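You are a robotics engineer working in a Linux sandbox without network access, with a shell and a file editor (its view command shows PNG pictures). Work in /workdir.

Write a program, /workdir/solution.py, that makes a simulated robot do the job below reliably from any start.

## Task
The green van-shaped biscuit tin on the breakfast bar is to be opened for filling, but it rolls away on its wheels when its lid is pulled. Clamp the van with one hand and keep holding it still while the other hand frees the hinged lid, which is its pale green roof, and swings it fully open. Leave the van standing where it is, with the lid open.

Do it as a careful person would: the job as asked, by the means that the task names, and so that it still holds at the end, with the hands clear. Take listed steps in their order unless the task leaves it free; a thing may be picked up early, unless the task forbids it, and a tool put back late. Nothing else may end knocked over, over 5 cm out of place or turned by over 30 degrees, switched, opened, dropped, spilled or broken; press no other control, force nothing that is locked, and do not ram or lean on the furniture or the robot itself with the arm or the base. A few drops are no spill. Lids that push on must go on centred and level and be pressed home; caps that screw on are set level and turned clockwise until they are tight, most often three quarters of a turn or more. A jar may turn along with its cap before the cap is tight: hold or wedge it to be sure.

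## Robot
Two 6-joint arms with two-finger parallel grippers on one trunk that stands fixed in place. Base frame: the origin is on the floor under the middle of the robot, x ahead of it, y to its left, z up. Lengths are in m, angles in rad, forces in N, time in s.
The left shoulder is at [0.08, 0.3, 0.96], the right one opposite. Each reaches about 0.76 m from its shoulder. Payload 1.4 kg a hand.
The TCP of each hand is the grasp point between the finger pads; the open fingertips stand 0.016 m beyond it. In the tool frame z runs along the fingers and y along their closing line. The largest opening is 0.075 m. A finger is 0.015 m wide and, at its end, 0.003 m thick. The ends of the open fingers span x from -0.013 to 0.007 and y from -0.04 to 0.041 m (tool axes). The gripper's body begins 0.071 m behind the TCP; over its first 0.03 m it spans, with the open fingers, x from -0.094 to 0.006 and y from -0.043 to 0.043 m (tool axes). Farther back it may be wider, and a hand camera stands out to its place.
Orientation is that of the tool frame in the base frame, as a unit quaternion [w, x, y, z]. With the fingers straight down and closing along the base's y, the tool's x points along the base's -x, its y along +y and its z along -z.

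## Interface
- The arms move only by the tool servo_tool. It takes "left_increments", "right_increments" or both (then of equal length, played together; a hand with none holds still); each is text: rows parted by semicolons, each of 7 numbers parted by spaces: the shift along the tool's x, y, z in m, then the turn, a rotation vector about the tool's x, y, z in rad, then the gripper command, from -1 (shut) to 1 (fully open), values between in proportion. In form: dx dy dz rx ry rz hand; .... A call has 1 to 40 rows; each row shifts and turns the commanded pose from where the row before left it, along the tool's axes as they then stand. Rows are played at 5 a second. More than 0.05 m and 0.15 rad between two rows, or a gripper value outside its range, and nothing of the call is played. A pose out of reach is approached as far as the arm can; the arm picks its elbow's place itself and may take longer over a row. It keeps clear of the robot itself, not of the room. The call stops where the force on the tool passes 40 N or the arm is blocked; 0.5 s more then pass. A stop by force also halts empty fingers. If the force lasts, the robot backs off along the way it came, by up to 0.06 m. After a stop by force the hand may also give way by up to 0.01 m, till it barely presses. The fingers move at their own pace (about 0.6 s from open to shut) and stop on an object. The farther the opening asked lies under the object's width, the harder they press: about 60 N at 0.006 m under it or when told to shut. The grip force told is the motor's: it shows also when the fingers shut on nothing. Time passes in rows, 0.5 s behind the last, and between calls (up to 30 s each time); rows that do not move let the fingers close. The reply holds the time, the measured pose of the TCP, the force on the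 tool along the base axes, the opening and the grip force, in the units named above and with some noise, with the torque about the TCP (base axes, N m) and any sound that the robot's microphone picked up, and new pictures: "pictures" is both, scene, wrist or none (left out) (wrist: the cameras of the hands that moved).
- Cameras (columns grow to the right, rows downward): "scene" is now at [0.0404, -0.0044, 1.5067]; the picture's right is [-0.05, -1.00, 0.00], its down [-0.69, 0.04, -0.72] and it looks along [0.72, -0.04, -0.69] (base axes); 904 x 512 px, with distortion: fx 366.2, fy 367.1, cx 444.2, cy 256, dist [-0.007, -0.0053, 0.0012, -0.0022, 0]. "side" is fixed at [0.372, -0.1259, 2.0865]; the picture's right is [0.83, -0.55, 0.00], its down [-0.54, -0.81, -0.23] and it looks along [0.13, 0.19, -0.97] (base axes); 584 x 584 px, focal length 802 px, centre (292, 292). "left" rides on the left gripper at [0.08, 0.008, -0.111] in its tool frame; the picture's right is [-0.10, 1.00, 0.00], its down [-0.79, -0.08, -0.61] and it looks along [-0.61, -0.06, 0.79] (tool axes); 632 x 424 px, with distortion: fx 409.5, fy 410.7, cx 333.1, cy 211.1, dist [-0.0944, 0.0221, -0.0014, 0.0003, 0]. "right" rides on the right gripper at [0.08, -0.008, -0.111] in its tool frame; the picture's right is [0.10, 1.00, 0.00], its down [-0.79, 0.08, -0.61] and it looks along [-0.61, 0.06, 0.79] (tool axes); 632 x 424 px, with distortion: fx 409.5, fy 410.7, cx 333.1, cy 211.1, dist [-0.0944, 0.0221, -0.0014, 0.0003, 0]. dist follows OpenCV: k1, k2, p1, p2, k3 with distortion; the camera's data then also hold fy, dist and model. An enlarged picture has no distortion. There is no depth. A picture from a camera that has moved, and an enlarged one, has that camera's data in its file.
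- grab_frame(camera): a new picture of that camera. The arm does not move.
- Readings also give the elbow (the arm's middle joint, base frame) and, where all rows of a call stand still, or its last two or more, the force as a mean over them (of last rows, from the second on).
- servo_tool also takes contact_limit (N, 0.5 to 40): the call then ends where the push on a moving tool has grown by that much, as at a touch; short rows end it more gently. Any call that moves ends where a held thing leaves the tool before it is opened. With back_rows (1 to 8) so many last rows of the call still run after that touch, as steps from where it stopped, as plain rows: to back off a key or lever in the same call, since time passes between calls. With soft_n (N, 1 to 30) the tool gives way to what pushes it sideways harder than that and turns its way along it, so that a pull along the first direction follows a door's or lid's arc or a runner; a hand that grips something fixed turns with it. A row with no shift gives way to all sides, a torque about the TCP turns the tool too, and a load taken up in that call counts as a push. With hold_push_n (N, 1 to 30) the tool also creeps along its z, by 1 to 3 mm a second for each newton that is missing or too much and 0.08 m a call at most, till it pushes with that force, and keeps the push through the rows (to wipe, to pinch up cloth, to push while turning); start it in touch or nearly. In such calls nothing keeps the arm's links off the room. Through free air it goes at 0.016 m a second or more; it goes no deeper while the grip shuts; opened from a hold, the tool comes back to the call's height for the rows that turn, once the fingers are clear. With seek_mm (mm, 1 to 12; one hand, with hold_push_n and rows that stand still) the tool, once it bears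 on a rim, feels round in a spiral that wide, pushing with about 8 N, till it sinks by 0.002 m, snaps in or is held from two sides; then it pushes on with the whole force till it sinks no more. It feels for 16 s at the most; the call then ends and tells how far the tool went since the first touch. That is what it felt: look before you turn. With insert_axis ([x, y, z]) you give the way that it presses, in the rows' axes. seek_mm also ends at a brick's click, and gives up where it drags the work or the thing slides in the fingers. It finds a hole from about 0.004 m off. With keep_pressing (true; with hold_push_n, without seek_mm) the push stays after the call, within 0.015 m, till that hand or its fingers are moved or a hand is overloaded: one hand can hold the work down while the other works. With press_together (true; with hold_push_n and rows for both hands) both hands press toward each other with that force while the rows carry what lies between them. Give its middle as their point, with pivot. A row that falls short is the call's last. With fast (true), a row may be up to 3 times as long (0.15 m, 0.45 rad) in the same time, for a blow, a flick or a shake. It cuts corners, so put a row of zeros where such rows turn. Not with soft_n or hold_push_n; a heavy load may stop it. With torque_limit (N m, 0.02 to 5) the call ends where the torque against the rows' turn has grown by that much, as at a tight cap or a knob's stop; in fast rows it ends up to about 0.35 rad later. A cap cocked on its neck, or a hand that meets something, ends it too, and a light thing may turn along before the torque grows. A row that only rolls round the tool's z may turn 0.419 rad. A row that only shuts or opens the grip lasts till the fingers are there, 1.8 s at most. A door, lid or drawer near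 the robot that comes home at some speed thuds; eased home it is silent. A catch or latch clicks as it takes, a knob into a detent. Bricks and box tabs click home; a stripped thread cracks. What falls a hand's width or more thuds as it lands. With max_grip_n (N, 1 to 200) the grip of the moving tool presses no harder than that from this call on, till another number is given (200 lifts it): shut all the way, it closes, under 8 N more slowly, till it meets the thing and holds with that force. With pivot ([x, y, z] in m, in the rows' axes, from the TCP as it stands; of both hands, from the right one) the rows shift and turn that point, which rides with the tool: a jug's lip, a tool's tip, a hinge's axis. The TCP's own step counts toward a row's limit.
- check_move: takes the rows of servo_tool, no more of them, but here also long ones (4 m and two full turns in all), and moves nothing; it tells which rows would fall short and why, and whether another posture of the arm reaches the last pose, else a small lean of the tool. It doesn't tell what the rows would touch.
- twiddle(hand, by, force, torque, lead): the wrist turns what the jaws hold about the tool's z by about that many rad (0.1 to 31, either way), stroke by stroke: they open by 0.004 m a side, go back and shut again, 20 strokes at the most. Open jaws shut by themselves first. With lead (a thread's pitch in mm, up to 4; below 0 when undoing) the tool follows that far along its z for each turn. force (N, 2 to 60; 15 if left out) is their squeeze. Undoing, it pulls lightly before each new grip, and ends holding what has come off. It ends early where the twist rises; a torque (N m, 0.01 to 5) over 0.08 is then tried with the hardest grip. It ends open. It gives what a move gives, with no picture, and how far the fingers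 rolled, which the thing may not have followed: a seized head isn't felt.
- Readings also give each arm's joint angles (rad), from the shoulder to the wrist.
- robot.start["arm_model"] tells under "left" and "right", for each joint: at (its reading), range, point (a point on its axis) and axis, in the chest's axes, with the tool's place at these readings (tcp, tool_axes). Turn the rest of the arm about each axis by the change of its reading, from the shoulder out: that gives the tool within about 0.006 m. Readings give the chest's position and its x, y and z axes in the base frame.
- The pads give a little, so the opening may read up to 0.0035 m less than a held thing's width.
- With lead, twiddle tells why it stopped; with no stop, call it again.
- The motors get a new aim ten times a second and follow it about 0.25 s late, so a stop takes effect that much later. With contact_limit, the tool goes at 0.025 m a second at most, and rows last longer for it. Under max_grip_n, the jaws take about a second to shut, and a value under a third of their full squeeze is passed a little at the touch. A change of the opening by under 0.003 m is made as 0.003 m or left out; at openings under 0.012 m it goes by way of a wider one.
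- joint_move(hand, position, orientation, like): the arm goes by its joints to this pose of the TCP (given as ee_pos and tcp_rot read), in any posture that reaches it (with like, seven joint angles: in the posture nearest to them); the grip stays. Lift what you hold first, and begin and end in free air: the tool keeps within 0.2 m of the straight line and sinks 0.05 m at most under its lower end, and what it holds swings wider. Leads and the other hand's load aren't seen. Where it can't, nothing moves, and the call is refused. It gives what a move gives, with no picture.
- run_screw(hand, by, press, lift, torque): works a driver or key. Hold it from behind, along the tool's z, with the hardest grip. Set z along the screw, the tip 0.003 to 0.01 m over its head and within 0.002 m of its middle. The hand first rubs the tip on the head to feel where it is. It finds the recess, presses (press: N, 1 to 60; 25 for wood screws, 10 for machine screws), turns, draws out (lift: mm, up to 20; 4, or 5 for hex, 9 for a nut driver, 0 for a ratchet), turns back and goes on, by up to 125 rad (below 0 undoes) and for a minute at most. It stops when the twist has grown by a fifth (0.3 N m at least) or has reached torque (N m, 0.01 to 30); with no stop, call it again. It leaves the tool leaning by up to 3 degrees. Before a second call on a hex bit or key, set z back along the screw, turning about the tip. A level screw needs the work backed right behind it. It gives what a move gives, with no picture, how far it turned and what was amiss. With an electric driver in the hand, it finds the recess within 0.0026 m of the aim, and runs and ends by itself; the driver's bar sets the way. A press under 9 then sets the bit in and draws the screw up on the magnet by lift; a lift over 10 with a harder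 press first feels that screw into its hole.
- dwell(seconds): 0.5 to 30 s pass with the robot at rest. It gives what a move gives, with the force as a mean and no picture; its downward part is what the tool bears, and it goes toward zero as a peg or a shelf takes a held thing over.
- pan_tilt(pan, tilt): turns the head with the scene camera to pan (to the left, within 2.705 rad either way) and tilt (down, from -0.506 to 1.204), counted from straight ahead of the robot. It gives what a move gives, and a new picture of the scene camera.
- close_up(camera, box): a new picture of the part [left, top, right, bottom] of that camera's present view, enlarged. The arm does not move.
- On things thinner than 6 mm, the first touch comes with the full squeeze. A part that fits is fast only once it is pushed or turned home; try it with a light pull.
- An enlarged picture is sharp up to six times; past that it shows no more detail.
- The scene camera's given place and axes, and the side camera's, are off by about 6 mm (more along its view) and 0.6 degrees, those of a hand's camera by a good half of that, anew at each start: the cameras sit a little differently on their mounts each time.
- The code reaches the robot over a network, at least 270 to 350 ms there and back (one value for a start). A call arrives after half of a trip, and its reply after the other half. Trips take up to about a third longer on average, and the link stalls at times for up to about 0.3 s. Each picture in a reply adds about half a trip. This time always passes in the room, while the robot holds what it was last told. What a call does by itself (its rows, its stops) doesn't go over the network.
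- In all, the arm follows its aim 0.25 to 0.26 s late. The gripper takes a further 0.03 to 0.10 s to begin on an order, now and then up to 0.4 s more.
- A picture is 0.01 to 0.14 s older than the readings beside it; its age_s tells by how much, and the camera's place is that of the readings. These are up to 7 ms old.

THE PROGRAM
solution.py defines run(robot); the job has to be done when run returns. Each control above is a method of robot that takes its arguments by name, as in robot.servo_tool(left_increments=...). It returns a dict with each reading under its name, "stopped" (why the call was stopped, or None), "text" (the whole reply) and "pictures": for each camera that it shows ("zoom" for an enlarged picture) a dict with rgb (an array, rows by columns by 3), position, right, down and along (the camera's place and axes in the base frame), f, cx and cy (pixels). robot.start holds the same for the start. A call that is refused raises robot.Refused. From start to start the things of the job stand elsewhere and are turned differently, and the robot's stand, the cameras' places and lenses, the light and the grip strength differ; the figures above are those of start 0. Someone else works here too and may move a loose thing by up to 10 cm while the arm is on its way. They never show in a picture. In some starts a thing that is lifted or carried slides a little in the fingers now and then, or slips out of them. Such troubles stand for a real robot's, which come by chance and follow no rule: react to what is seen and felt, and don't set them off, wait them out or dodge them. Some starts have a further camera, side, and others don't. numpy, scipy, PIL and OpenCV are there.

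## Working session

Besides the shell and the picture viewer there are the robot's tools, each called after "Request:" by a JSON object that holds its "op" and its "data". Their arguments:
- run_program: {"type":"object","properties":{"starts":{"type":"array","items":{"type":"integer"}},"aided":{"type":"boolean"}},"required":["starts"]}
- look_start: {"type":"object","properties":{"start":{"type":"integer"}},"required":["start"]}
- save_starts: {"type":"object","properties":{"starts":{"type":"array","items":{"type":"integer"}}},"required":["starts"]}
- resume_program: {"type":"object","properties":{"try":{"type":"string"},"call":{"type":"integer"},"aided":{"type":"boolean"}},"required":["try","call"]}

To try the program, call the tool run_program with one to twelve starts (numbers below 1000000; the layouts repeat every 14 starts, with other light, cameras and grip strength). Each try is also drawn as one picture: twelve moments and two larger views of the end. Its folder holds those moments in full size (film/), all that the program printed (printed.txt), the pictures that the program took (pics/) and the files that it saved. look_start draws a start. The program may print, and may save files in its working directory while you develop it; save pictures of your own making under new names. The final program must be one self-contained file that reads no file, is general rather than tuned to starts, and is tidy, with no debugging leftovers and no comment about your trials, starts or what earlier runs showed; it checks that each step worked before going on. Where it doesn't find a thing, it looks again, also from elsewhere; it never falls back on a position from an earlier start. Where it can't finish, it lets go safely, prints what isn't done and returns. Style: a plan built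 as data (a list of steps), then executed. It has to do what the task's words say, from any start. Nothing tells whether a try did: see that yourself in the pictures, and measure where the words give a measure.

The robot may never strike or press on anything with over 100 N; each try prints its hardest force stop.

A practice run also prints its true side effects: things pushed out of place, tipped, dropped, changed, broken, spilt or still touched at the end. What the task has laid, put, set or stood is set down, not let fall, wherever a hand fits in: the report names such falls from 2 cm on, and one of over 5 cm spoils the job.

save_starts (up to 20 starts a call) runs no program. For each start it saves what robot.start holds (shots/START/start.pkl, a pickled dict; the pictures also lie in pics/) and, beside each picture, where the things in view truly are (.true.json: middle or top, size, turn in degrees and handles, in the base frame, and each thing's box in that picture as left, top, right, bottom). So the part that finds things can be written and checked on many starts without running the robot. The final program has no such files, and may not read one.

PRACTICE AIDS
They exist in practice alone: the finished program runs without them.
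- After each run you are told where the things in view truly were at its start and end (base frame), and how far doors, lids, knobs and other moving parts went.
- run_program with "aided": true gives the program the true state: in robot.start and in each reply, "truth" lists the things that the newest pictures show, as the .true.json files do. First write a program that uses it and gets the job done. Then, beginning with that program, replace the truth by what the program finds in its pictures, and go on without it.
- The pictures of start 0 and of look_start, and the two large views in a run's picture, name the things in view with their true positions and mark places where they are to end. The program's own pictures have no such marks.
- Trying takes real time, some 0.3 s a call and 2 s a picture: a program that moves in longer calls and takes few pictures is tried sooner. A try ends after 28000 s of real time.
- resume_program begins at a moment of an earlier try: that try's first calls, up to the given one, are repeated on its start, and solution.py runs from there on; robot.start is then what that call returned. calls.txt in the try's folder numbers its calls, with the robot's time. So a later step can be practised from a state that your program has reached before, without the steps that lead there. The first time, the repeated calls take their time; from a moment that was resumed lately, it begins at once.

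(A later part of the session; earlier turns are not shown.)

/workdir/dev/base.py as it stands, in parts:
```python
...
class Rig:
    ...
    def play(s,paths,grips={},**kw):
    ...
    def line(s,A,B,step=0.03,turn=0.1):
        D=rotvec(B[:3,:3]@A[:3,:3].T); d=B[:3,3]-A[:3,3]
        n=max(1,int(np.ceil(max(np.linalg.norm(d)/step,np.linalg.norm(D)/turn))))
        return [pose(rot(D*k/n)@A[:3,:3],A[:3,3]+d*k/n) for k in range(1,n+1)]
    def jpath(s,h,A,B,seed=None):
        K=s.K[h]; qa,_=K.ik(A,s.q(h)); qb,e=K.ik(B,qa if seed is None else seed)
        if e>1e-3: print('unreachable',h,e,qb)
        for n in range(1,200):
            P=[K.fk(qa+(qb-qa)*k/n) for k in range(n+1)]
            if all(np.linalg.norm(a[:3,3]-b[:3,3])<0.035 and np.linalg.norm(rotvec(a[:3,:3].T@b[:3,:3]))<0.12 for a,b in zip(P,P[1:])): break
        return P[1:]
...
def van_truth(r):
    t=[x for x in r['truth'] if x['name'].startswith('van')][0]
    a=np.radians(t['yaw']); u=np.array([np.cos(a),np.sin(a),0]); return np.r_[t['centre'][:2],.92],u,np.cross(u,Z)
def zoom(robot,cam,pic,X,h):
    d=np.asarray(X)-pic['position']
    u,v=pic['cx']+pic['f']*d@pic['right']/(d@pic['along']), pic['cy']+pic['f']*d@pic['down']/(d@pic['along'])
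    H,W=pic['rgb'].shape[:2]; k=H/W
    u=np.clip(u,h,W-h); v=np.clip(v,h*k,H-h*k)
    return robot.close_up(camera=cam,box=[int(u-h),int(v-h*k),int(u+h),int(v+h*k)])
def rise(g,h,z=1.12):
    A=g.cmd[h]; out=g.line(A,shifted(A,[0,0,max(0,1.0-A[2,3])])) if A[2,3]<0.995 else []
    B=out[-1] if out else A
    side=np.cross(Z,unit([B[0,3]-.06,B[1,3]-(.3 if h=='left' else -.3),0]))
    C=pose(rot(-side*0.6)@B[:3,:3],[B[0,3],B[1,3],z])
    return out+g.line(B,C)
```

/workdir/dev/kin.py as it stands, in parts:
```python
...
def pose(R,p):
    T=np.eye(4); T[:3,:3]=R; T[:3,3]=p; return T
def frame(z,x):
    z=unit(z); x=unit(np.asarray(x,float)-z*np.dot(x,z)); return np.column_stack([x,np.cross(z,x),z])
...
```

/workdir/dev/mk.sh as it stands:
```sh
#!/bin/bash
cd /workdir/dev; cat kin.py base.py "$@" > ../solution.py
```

Request:
{"op": "run_program", "data": {"starts": [0], "aided": true}}

```text
start 0: the program ran to its end; ended at 17 s after 12 calls; force stops 0; side effects: none; picture: runs/004_start0/film.png
truly, at the start (base frame, m): van-shaped biscuit tin middle [0.571, 0.016, 0.977], turned 75.0 degrees; biscuit tin lid middle [0.579, 0.049, 1.021], turned to -0.0 degrees (shut 0.0, open 110.0); ballpoint pen middle [0.399, -0.482, 0.924], turned -130.0 degrees; rear van wheels middle [0.587, 0.078, 0.941], turned to 0.0 degrees (shut 0.0, open 360.0); front van wheels middle [0.552, -0.052, 0.941], turned to 0.0 degrees (shut 0.0, open 360.0)
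truly, at the end (base frame, m): van-shaped biscuit tin middle [0.571, 0.016, 0.977], turned 75.0 degrees; biscuit tin lid middle [0.579, 0.049, 1.021], turned to -0.0 degrees (shut 0.0, open 110.0); front van wheels middle [0.552, -0.052, 0.941], turned to 0.0 degrees (shut 0.0, open 360.0); rear van wheels middle [0.587, 0.078, 0.941], turned to 0.0 degrees (shut 0.0, open 360.0); ballpoint pen middle [0.399, -0.482, 0.924], turned -130.0 degrees
truly, parts that move: biscuit tin lid turns from 0 (shut) to 110 (open) degrees: -0 at the start, -0 to -0 on the way, -0 at the end; rear van wheels turns from 0 (shut) to 360 (open) degrees: 0 at the start, 0 to 0 on the way, 0 at the end; front van wheels turns from 0 (shut) to 360 (open) degrees: 0 at the start, 0 to 0 on the way, 0 at the end
.4 -0.2] F [2.1, 1.4, 2.3] M [-0.06, 0.01, -0.03] w 0.075 0.0
still right t=4.6 pos [ 0.2358 -0.4623  1.1191] err mm [-0.8  0.8 -0.9] deg [0.3 0.1 0.1] F [0.1, -1.0, 1.4] M [0.07, 0.04, 0.07] w 0.075 0.0
still left t=5.8 pos [0.3052 0.2964 1.1208] err mm [-0.9 -1.4  0.8] deg [-0.   0.4 -0.2] F [1.6, 0.7, 2.5] M [-0.03, 0.02, -0.01] w 0.075 0.1
still right t=5.8 pos [ 0.2358 -0.4623  1.119 ] err mm [-0.8  0.8 -1. ] deg [0.3 0.1 0.1] F [0.0, -1.4, 2.0] M [0.04, 0.06, 0.02] w 0.075 0.1
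pre left t=10.8 pos [0.4406 0.0316 1.0833] err mm [0.3 1.3 3.3] deg [-0.5  0.   0.1] F [-1.3, 3.2, 1.8] M [0.04, 0.1, -0.03] w 0.075 0.1
pre right t=10.8 pos [ 0.5212 -0.1692  1.0948] err mm [-0.6 -1.7  4.8] deg [-0.4 -0.3 -0.4] F [-4.2, 0.8, -3.0] M [-0.06, -0.04, -0.03] w 0.075 0.1
near left t=12.2 pos [0.4666 0.0229 1.0185] err mm [-2.6  0.3 -1.5] deg [0.1 0.5 0.3] F [-1.7, 1.3, 3.2] M [0.04, 0.13, 0.04] w 0.075 0.0
near right t=12.2 pos [ 0.5311 -0.1384  1.0082] err mm [ 1.5  0.1 -1.8] deg [0.  0.5 0. ] F [6.0, -1.7, 1.8] M [0.06, 0.05, 0.06] w 0.075 0.0
time_s: 12.2
left_ee_pos: [0.4666, 0.0229, 1.0185]
left_tcp_rot: [0.557, 0.562, 0.434, 0.43]
left_contact_force: [-1.7, 1.3, 3.2]
left_torque: [0.04, 0.13, 0.04]
left_width: 0.075
left_gripper_force: 0.0
left_joint angles: [0.869, 0.379, 0.0, 2.253, -1.051, 2.183, -1.566]
left_elbow: [0.136, 0.2101, 1.205]
right_ee_pos: [0.5311, -0.1384, 1.0082]
right_tcp_rot: [0.394, -0.526, 0.689, 0.307]
right_contact_force: [6.0, -1.7, 1.8]
right_torque: [0.06, 0.05, 0.06]
right_width: 0.075
right_gripper_force: 0.0
right_joint angles: [0.099, 0.525, 0.0, 1.267, 0.806, 0.625, -0.923]
right_elbow: [0.2119, -0.2849, 1.1881]
left joints allow a turn about the tool's z of: [0.349, -3.491]
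right joints allow a turn about the tool's z of: [3.142, -1.047]
chest position: [-0.0001, 0.0, 0.96]
chest axes: [[1.0, 0.0, 0.0], [0.0, 1.0, 0.0], [0.0, 0.0, 1.0]]
head pan, tilt: [-0.051, 0.764]
still left t=13.9 pos [0.4666 0.0229 1.0188] err mm [-2.6  0.3 -1.2] deg [0.1 0.4 0.5] F [-2.4, 2.4, 0.3] M [0.04, 0.11, 0.03] w 0.075 0.1
still right t=13.9 pos [ 0.5311 -0.1384  1.0083] err mm [ 1.5  0.1 -1.7] deg [-0.   0.4 -0. ] F [6.0, -2.5, 1.3] M [0.05, 0.05, 0.1] w 0.075 0.0
still left t=15.1 pos [0.4667 0.0229 1.0188] err mm [-2.5  0.3 -1.2] deg [0.1 0.4 0.5] F [-2.5, 2.3, 1.7] M [-0.03, 0.05, 0.02] w 0.075 0.0
still right t=15.1 pos [ 0.5311 -0.1384  1.0083] err mm [ 1.5  0.1 -1.7] deg [-0.   0.4 -0. ] F [6.2, 0.1, 1.8] M [0.03, 0.02, 0.06] w 0.075 0.0
```

```bash
cd /workdir; ls runs/004_start0/pics; cat > dev/mont.py <<'E'
import sys
from PIL import Image, ImageDraw
def mont(files,out,cols=2,w=632):
    ims=[Image.open(f).convert('RGB') for f in files]
    ims=[m.resize((w,int(m.height*w/m.width)),Image.LANCZOS) for m in ims]
    rows=[ims[i:i+cols] for i in range(0,len(ims),cols)]
    H=sum(max(m.height for m in r) for r in rows)
    W=Image.new('RGB',(w*cols,H)); y=0;k=0
    for r in rows:
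        for i,m in enumerate(r):
            ImageDraw.Draw(m).text((3,3),'/'.join(files[k].split('/')[-3::2]),fill=(255,0,255)); k+=1
            W.paste(m,(i*w,y))
        y+=max(m.height for m in r)
    W.save(out)
if __name__=='__main__':
    mont(sys.argv[3:],'/workdir/pics/m.png',int(sys.argv[1]),int(sys.argv[2]))
E
cd runs/004_start0/pics; python3 /workdir/dev/mont.py 2 700 00[1-9]_left.png 00[1-9]_right.png *_zoom.png
```

```text
000_left.json
000_left.png
000_right.json
000_right.png
000_scene.json
000_scene.png
000_side.json
000_side.png
008_left.json
008_left.png
008_right.json
008_right.png
008_scene.json
008_scene.png
011_zoom.json
011_zoom.png
012_zoom.json
012_zoom.png
013_zoom.json
013_zoom.png
014_zoom.json
014_zoom.png
```

View /workdir/pics/m.png

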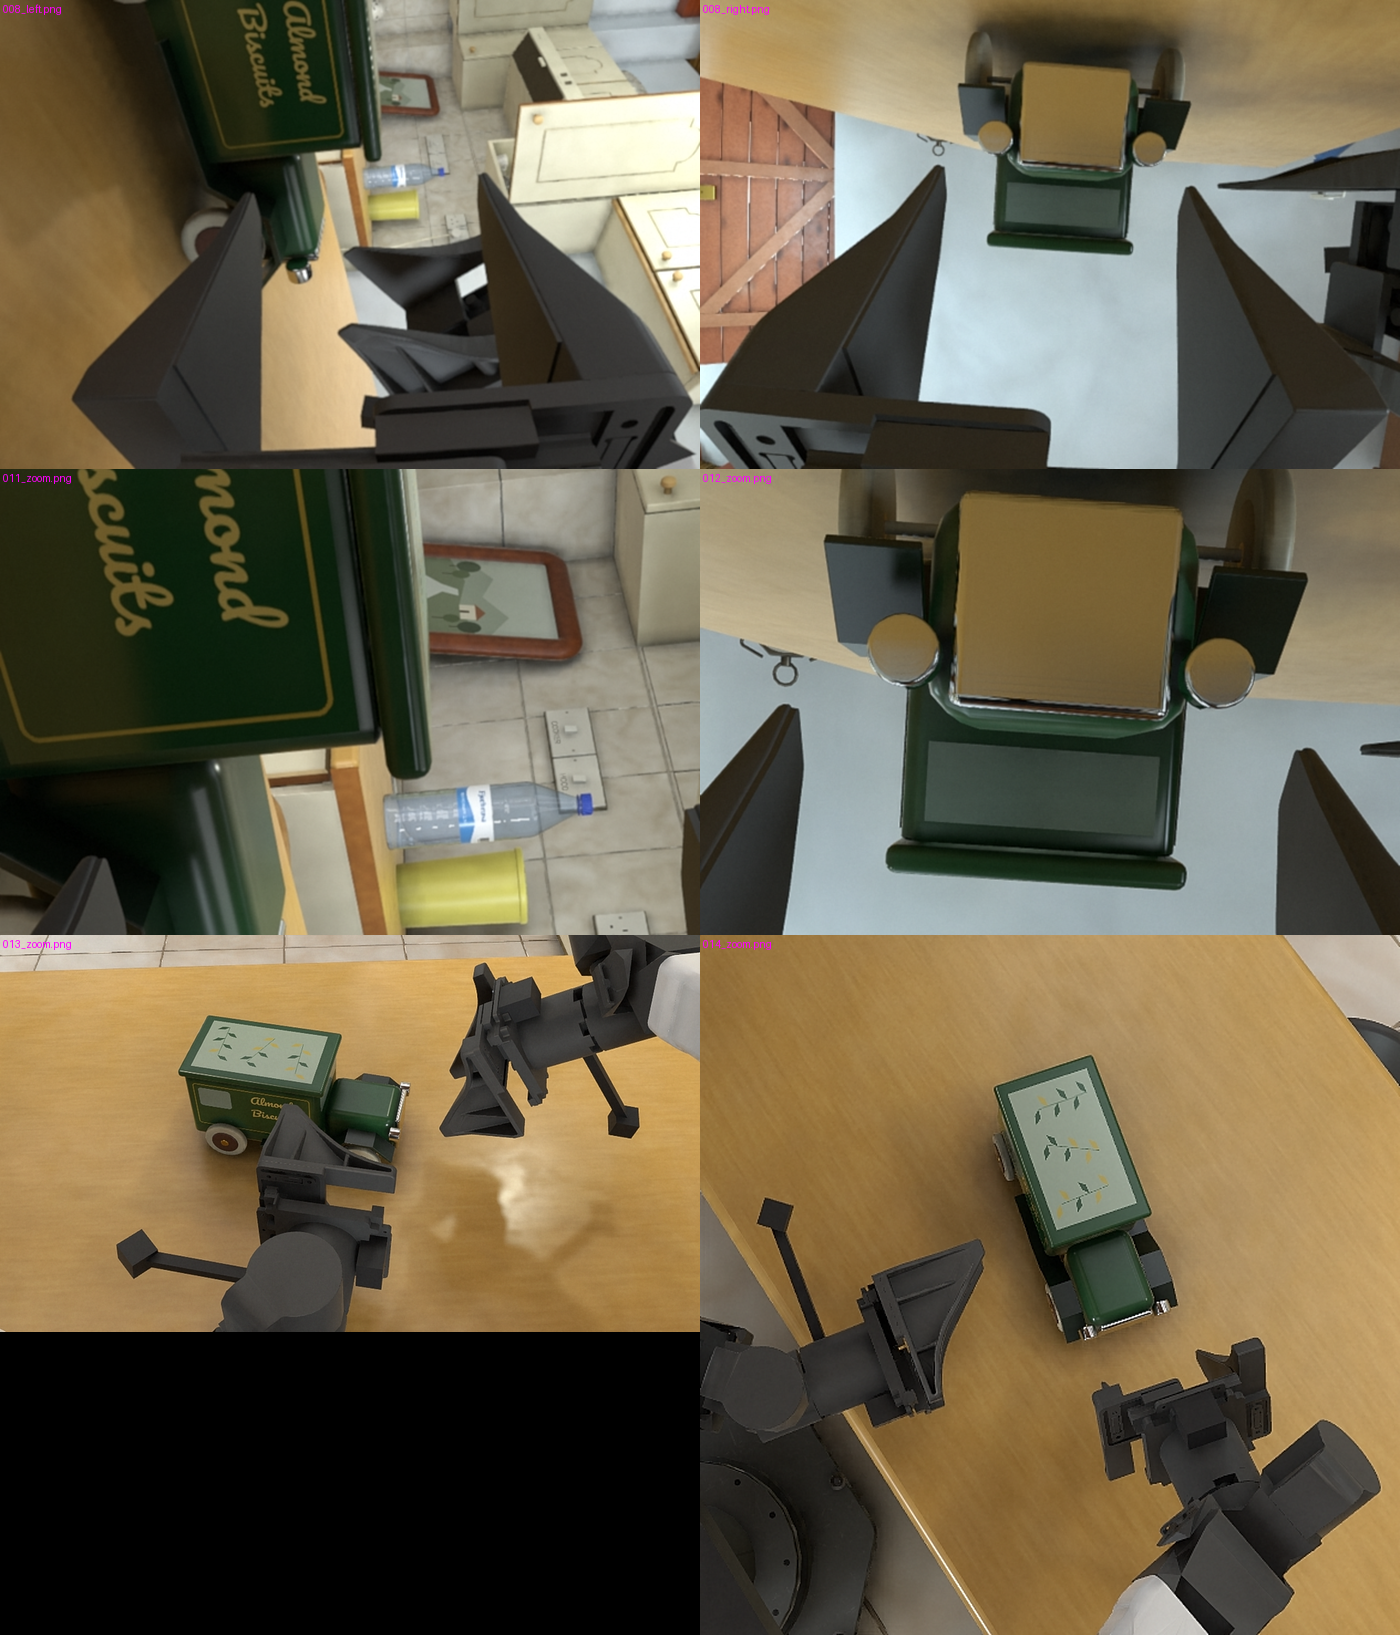

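```bash
cd /workdir/dev; cat > util.py <<'E'
import json,cv2,numpy as np
from kin import *
np.set_printoptions(precision=4,suppress=True,linewidth=200)
def load(f):
    p=json.load(open(f[:-4]+'.json'))
    for k in ('position','right','down','along','dist'):
        if k in p: p[k]=np.array(p[k],float)
    p['rgb']=cv2.imread(f)[:,:,::-1].copy(); return p
def camT(p):
    U,_,V=np.linalg.svd(np.column_stack([p['right'],p['down'],p['along']])); return pose(U@V,p['position'])
def vanT(c,yaw=75):
    a=np.radians(yaw); u=np.array([np.cos(a),np.sin(a),0]); Z=np.array([0,0,1.])
    return pose(np.column_stack([u,np.cross(Z,u),Z]),np.r_[c[:2],.92])
def ray(p,uv):
    return np.array([(uv[0]-p['cx'])/p['f'],(uv[1]-p['cy'])/p.get('fy',p['f']),1])
def hit(p,V,uv,axis,val):
    T=np.linalg.inv(V)@camT(p); d=T[:3,:3]@ray(p,uv); return T[:3,3]+d*(val-T[axis,3])/d[axis]
E
cat > g1.py <<'E'
from util import *
V=vanT([.482,-.048])
p=load('../runs/002_start5/pics/001_zoom.png')
for n,uv in dict(prf=(281,55),prn=(218,164),pfn=(505,263),pff=(559,143),lrf=(269,39),lrn=(184,176),lfn=(530,289),lff=(594,141)).items(): print(n,hit(p,V,uv,2,.1055)*1e3)
for n,uv in dict(rt=(210,207),rb=(205,297),ft=(489,302),fb=(466,388),w1=(220,217),w2=(296,241),w3=(291,283),w4=(218,259)).items(): print(n,hit(p,V,uv,1,.039)*1e3)
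for n,uv in dict(rh=(251,354),fh=(564,471)).items(): print(n,hit(p,V,uv,2,.021)*1e3)
p=load('../runs/002_start5/pics/002_zoom.png')
for n,uv in dict(prn=(347,24),prf=(490,104),pff=(346,342),pfn=(203,256),lrn=(342,-3),lrf=(517,96),lff=(350,381),lfn=(170,272)).items(): print(n,hit(p,V,uv,2,.1055)*1e3)
E
python3 g1.py; cat ../runs/004_start0/pics/01[12]_zoom.json
```

```text
prf [ 90.0891 -27.8597 105.5   ]
prn [ 89.3333  37.0267 105.5   ]
pfn [-23.4784  36.691  105.5   ]
pff [-23.4671 -29.4056 105.5   ]
lrf [ 97.8599 -34.2555 105.5   ]
lrn [ 98.4137  48.2023 105.5   ]
lfn [-35.3111  44.4323 105.5   ]
lff [-35.1883 -36.2158 105.5   ]
rt [90.2789 39.     83.1829]
rb [88.9244 39.     28.9595]
ft [-22.4653  39.      85.2601]
fb [-24.1103  39.      32.1356]
w1 [85.7962 39.     79.608 ]
w2 [54.1502 39.     81.2684]
w3 [53.499 39.    56.521]
w4 [84.9029 39.     55.0963]
rh [61.9846 52.2485 21.    ]
fh [-71.1311  52.0897  21.    ]
prn [ 98.3589  36.3746 105.5   ]
prf [ 99.2051 -30.4527 105.5   ]
pff [-17.2782 -29.3952 105.5   ]
pfn [-17.3031  36.4662 105.5   ]
lrn [107.5573  44.0328 105.5   ]
lrf [108.0501 -38.1887 105.5   ]
lff [-29.903  -38.4384 105.5   ]
lfn [-29.8656  44.2891 105.5   ]
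{"position": [0.3803, 0.1295, 1.0275], "right": [-0.0194, -0.0956, 0.9952], "down": [-0.7911, -0.6072, -0.0738], "along": [0.6113, -0.7889, -0.0639], "f": 1047.5, "cx": 364.2, "cy": 444.5, "age_s": 0.031}{"position": [0.5041, -0.272, 0.994], "right": [-0.9745, 0.2103, -0.0786], "down": [-0.1039, -0.1124, 0.9882], "along": [0.1989, 0.9712, 0.1314], "f": 836.6, "cx": 320.6, "cy": 340.7, "age_s": 0.031}
```

View /workdir/runs/004_start0/pics/012_zoom.png

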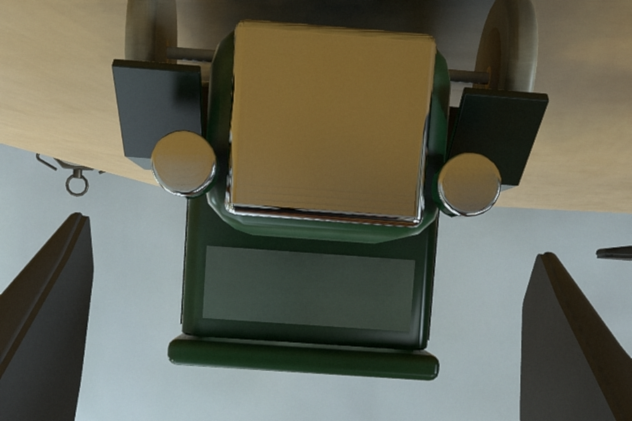

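View /workdir/runs/004_start0/pics/011_zoom.png

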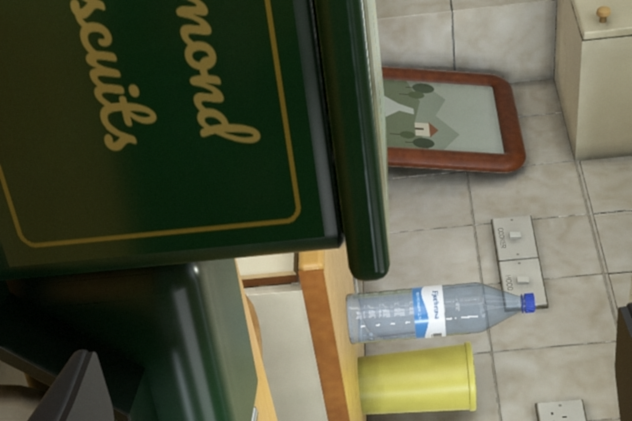

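```bash
cd /workdir/dev; cat > e2.py <<'E'
def run(robot):
    g=Rig(robot); o,u,w=van_truth(robot.start); n=-w
    zoom(robot,'scene',robot.start['pictures']['scene'],o+.05*Z,80)
    if 'side' in robot.start['pictures']: zoom(robot,'side',robot.start['pictures']['side'],o+.07*Z,105)
    r=g.play({h:rise(g,h) for h in g.K},pictures='wrist')
    def RP(x,z,e):
        e=np.radians(e); return pose(frame(u*np.cos(e)-Z*np.sin(e),-Z),o+x*u+z*Z)
    def LP(x,y,z): return pose(frame(w,u),o+x*u+y*n+z*Z)
    r=g.play({'left':g.jpath('left',g.cmd['left'],LP(.07,.13,.125),[0.5,0.2,1.8,-0.5,1.57,-1]),'right':g.jpath('right',g.cmd['right'],RP(-.19,.16,42))},pictures='wrist')
    r=g.play({'left':g.line(g.cmd['left'],LP(-.04,.09,.10)),'right':g.line(g.cmd['right'],RP(-.14,.105,30))},pictures='both')
    zoom(robot,'left',r['pictures']['left'],o-0.02*u-.04*w+.07*Z,170)
    zoom(robot,'right',r['pictures']['right'],o-0.06*u+.06*Z,170)
    zoom(robot,'scene',r['pictures']['scene'],o-0.06*u-.03*w+.07*Z,110)
E
./mk.sh e2.py
```

```text
(no output)
```

Request:
{"op": "run_program", "data": {"starts": [0,3,7,8,12], "aided": true}}

```text
start 0: the program ran to its end; ended at 12 s after 8 calls; force stops 0; side effects: none; picture: runs/005_start0/film.png
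truly, at the start (base frame, m): van-shaped biscuit tin middle [0.571, 0.016, 0.977], turned 75.0 degrees; biscuit tin lid middle [0.579, 0.049, 1.021], turned to -0.0 degrees (shut 0.0, open 110.0); ballpoint pen middle [0.399, -0.482, 0.924], turned -130.0 degrees; rear van wheels middle [0.587, 0.078, 0.941], turned to 0.0 degrees (shut 0.0, open 360.0); front van wheels middle [0.552, -0.052, 0.941], turned to 0.0 degrees (shut 0.0, open 360.0)
truly, at the end (base frame, m): van-shaped biscuit tin middle [0.571, 0.016, 0.977], turned 75.0 degrees; biscuit tin lid middle [0.579, 0.049, 1.021], turned to -0.0 degrees (shut 0.0, open 110.0); front van wheels middle [0.552, -0.052, 0.941], turned to 0.0 degrees (shut 0.0, open 360.0); rear van wheels middle [0.587, 0.078, 0.941], turned to 0.0 degrees (shut 0.0, open 360.0); ballpoint pen middle [0.399, -0.482, 0.924], turned -130.0 degrees
truly, parts that move: biscuit tin lid turns from 0 (shut) to 110 (open) degrees: -0 at the start, -0 to -0 on the way, -0 at the end; rear van wheels turns from 0 (shut) to 360 (open) degrees: 0 at the start, 0 to 0 on the way, 0 at the end; front van wheels turns from 0 (shut) to 360 (open) degrees: 0 at the start, 0 to 0 on the way, 0 at the end
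unreachable right 0.01459378160259959 [ 0.0948  0.7916  0.3941  1.5359  0.8004 -1.0621]

start 3: the program ran to its end; ended at 14 s after 8 calls; force stops 0; side effects: none; picture: runs/005_start3/film.png
truly, at the start (base frame, m): van-shaped biscuit tin middle [0.504, 0.002, 0.977], turned 75.0 degrees; biscuit tin lid middle [0.512, 0.035, 1.021], turned to -0.0 degrees (shut 0.0, open 110.0); front van wheels middle [0.485, -0.066, 0.941], turned to -0.0 degrees (shut 0.0, open 360.0); rear van wheels middle [0.52, 0.064, 0.941], turned to -0.0 degrees (shut 0.0, open 360.0); left bar cupboard left door middle [0.395, 0.317, 0.491], turned to 0.0 degrees (shut 0.0, open 90.0); left bar cupboard right door middle [0.395, -0.069, 0.491], turned to 0.0 degrees (shut 0.0, open 90.0)
truly, at the end (base frame, m): van-shaped biscuit tin middle [0.504, 0.002, 0.977], turned 75.0 degrees; biscuit tin lid middle [0.512, 0.035, 1.021], turned to -0.0 degrees (shut 0.0, open 110.0); front van wheels middle [0.485, -0.066, 0.941], turned to -0.0 degrees (shut 0.0, open 360.0); rear van wheels middle [0.52, 0.064, 0.941], turned to -0.0 degrees (shut 0.0, open 360.0); ballpoint pen middle [0.449, -0.532, 0.924], turned -130.0 degrees
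truly, parts that move: biscuit tin lid turns from 0 (shut) to 110 (open) degrees: -0 at the start, -0 to -0 on the way, -0 at the end; front van wheels turns from 0 (shut) to 360 (open) degrees: -0 at the start, -0 to -0 on the way, -0 at the end; rear van wheels turns from 0 (shut) to 360 (open) degrees: -0 at the start, -0 to -0 on the way, -0 at the end; left bar cupboard left door turns from 0 (shut) to 90 (open) degrees: 0 at the start, 0 to 0 on the way, 0 at the end; left bar cupboard right door turns from 0 (shut) to 90 (open) degrees: 0 at the start, 0 to 0 on the way, 0 at the end

start 7: the program ran to its end; ended at 12 s after 8 calls; force stops 0; side effects: none; picture: runs/005_start7/film.png
truly, at the start (base frame, m): van-shaped biscuit tin middle [0.631, 0.002, 0.977], turned 75.0 degrees; biscuit tin lid middle [0.639, 0.035, 1.021], turned to -0.0 degrees (shut 0.0, open 110.0); ballpoint pen middle [0.399, -0.532, 0.924], turned -130.0 degrees; rear van wheels middle [0.647, 0.064, 0.941], turned to 0.0 degrees (shut 0.0, open 360.0)
truly, at the end (base frame, m): van-shaped biscuit tin middle [0.631, 0.002, 0.977], turned 75.0 degrees; biscuit tin lid middle [0.639, 0.035, 1.021], turned to -0.0 degrees (shut 0.0, open 110.0); front van wheels middle [0.612, -0.066, 0.941], turned to 0.0 degrees (shut 0.0, open 360.0); rear van wheels middle [0.647, 0.064, 0.941], turned to 0.0 degrees (shut 0.0, open 360.0)
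truly, parts that move: biscuit tin lid turns from 0 (shut) to 110 (open) degrees: -0 at the start, -0 to -0 on the way, -0 at the end; rear van wheels turns from 0 (shut) to 360 (open) degrees: 0 at the start, 0 to 0 on the way, 0 at the end; front van wheels turns from 0 (shut) to 360 (open) degrees: 0 at the start, 0 to 0 on the way, 0 at the end
unreachable right 0.030363172760459512 [ 0.0561  0.7685  0.5628  1.3394  0.7858 -1.0548]

start 8: the program ran to its end; ended at 13 s after 8 calls; force stops 0; side effects: none; picture: runs/005_start8/film.png
truly, at the start (base frame, m): van-shaped biscuit tin middle [0.571, -0.032, 0.977], turned 75.0 degrees; biscuit tin lid middle [0.579, 0.001, 1.021], turned to -0.0 degrees (shut 0.0, open 110.0); ballpoint pen middle [0.399, -0.682, 0.924], turned -130.0 degrees; rear van wheels middle [0.587, 0.03, 0.941], turned to 0.0 degrees (shut 0.0, open 360.0)
truly, at the end (base frame, m): van-shaped biscuit tin middle [0.571, -0.032, 0.977], turned 75.0 degrees; biscuit tin lid middle [0.579, 0.001, 1.021], turned to -0.0 degrees (shut 0.0, open 110.0); front van wheels middle [0.552, -0.1, 0.941], turned to 0.0 degrees (shut 0.0, open 360.0); rear van wheels middle [0.587, 0.03, 0.941], turned to 0.0 degrees (shut 0.0, open 360.0)
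truly, parts that move: biscuit tin lid turns from 0 (shut) to 110 (open) degrees: -0 at the start, -0 to -0 on the way, -0 at the end; rear van wheels turns from 0 (shut) to 360 (open) degrees: 0 at the start, 0 to 0 on the way, 0 at the end; front van wheels turns from 0 (shut) to 360 (open) degrees: 0 at the start, 0 to 0 on the way, 0 at the end
unreachable right 0.05983881834489875 [-0.0151  0.8419  0.2753  1.5359  0.7652 -1.1972]

start 12: the program ran to its end; ended at 14 s after 8 calls; force stops 0; side effects: none; picture: runs/005_start12/film.png
truly, at the start (base frame, m): van-shaped biscuit tin middle [0.621, -0.073, 0.977], turned 75.0 degrees; biscuit tin lid middle [0.629, -0.04, 1.021], turned to -0.0 degrees (shut 0.0, open 110.0); ballpoint pen middle [0.449, -0.482, 0.924], turned -130.0 degrees; front van wheels middle [0.602, -0.141, 0.941], turned to -0.0 degrees (shut 0.0, open 360.0); left bar cupboard left door middle [0.395, 0.367, 0.491], turned to 0.0 degrees (shut 0.0, open 90.0); rear van wheels middle [0.637, -0.011, 0.941], turned to -0.0 degrees (shut 0.0, open 360.0); right bar cupboard left door middle [0.395, -0.405, 0.491], turned to 0.0 degrees (shut 0.0, open 90.0)
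truly, at the end (base frame, m): van-shaped biscuit tin middle [0.621, -0.073, 0.977], turned 75.0 degrees; biscuit tin lid middle [0.629, -0.04, 1.021], turned to -0.0 degrees (shut 0.0, open 110.0); front van wheels middle [0.602, -0.141, 0.941], turned to -0.0 degrees (shut 0.0, open 360.0); rear van wheels middle [0.637, -0.011, 0.941], turned to -0.0 degrees (shut 0.0, open 360.0); ballpoint pen middle [0.449, -0.482, 0.924], turned -130.0 degrees
truly, parts that move: biscuit tin lid turns from 0 (shut) to 110 (open) degrees: -0 at the start, -0 to -0 on the way, -0 at the end; front van wheels turns from 0 (shut) to 360 (open) degrees: -0 at the start, -0 to -0 on the way, -0 at the end; left bar cupboard left door turns from 0 (shut) to 90 (open) degrees: 0 at the start, 0 to 0 on the way, 0 at the end; rear van wheels turns from 0 (shut) to 360 (open) degrees: -0 at the start, -0 to -0 on the way, -0 at the end; right bar cupboard left door turns from 0 (shut) to 90 (open) degrees: 0 at the start, 0 to 0 on the way, 0 at the end
unreachable right 0.06342061565329053 [-0.0963  0.782   0.5101  1.3992  0.7443 -1.2711]
```

```bash
cd /workdir/runs; ls 005_start0/pics/*.png | xargs -n1 basename | tr '\n' ' '; python3 /workdir/dev/mont.py 4 420 $(for s in 0 3 7 8; do echo 005_start$s/pics/004_left.png 005_start$s/pics/005_left.png 005_start$s/pics/004_right.png 005_start$s/pics/005_right.png; done)
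```

```text
000_left.png 000_right.png 000_scene.png 000_side.png 001_zoom.png 002_zoom.png 003_left.png 003_right.png 004_left.png 004_right.png 006_left.png 006_right.png 006_scene.png 007_zoom.png 008_zoom.png 009_zoom.png Traceback (most recent call last):
  File "/workdir/dev/mont.py", line 16, in <module>
    mont(sys.argv[3:],'/workdir/pics/m.png',int(sys.argv[1]),int(sys.argv[2]))
    ~~~~^^^^^^^^^^^^^^^^^^^^^^^^^^^^^^^^^^^^^^^^^^^^^^^^^^^^^^^^^^^^^^^^^^^^^^
  File "/workdir/dev/mont.py", line 4, in mont
    ims=[Image.open(f).convert('RGB') for f in files]
         ~~~~~~~~~~^^^
    fp = builtins.open(filename, "rb")
FileNotFoundError: [Errno 2] No such file or directory: '005_start0/pics/005_left.png'
```

View /workdir/pics/m.png

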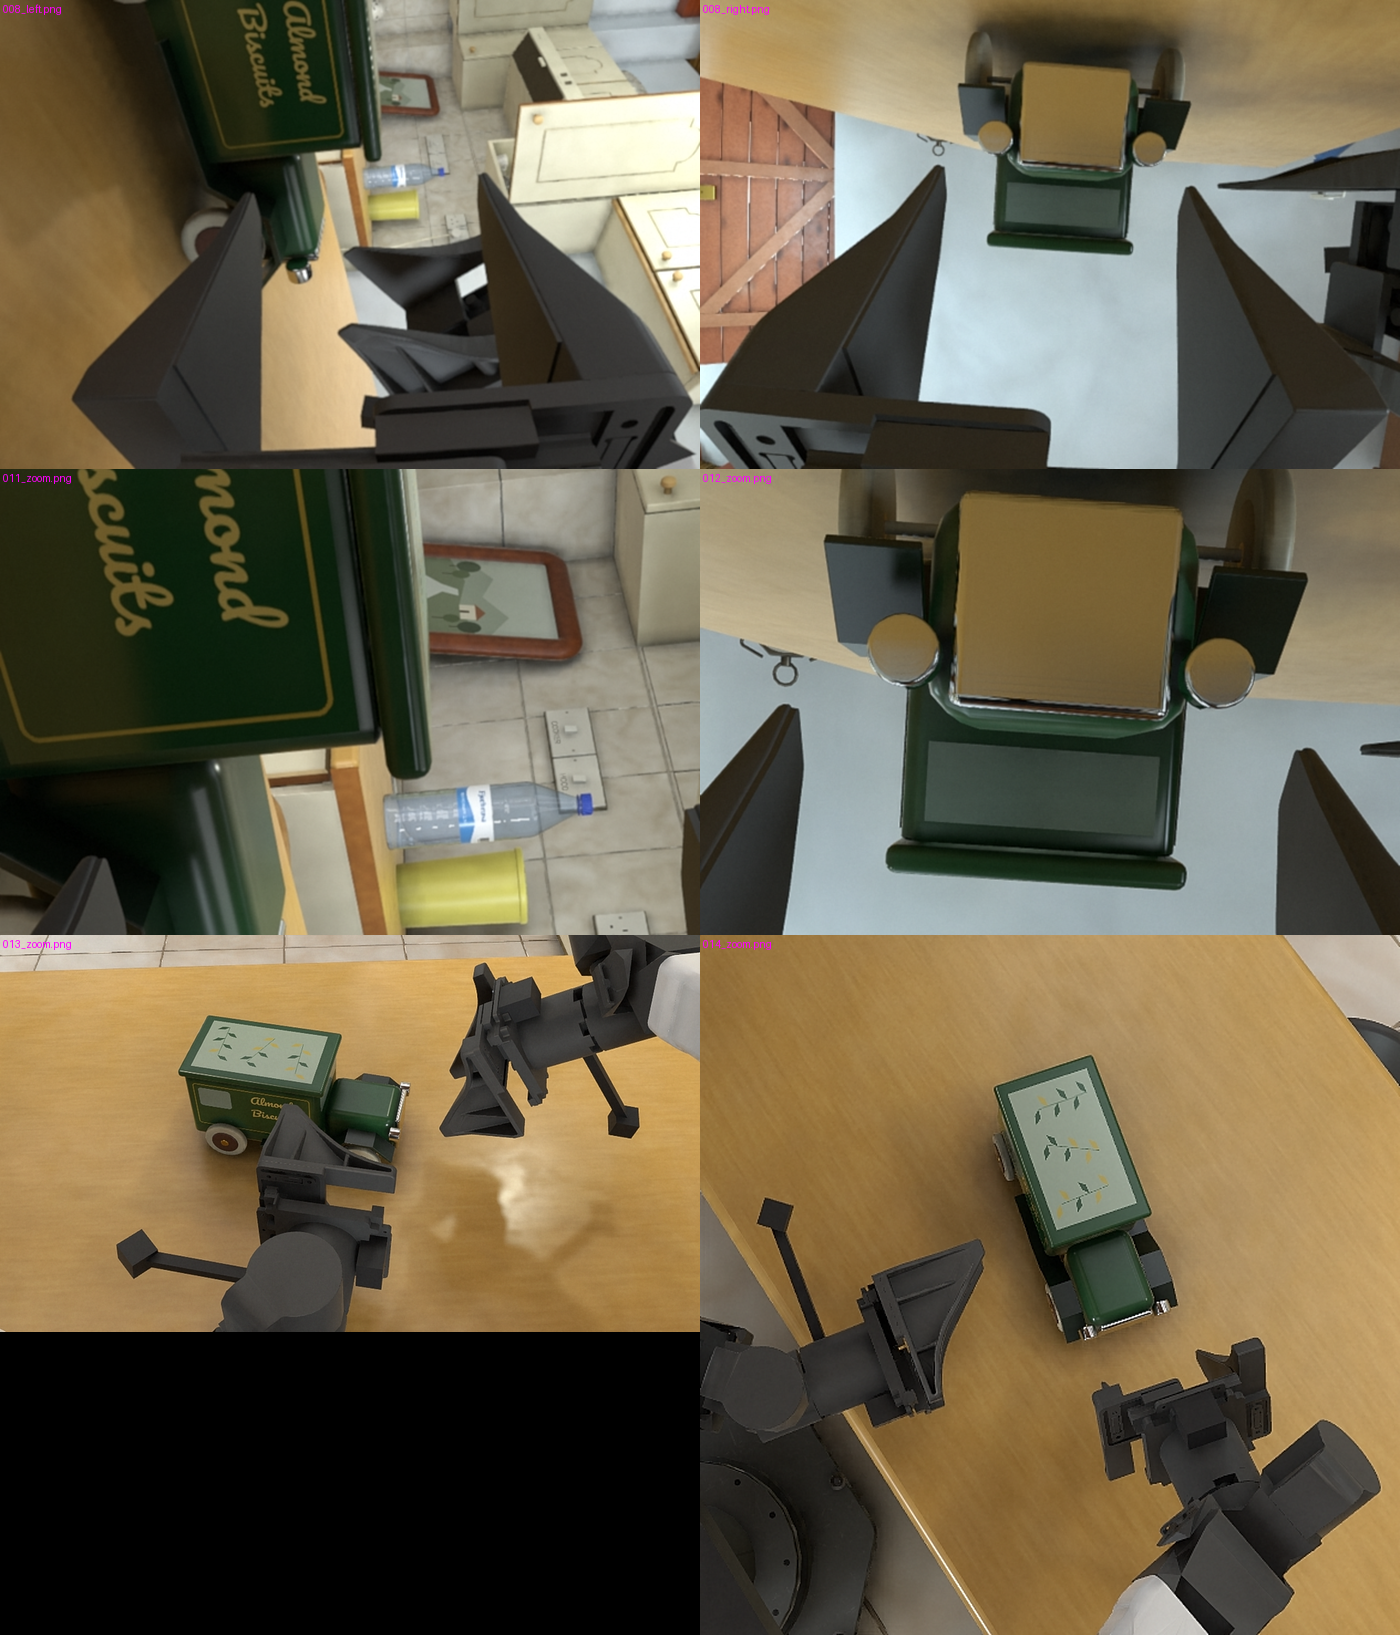

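```bash
cd /workdir/runs; python3 /workdir/dev/mont.py 4 420 $(for s in 0 3 7 8; do echo 005_start$s/pics/004_left.png 005_start$s/pics/006_left.png 005_start$s/pics/004_right.png 005_start$s/pics/006_right.png; done) && echo ok
```

```text
ok
```

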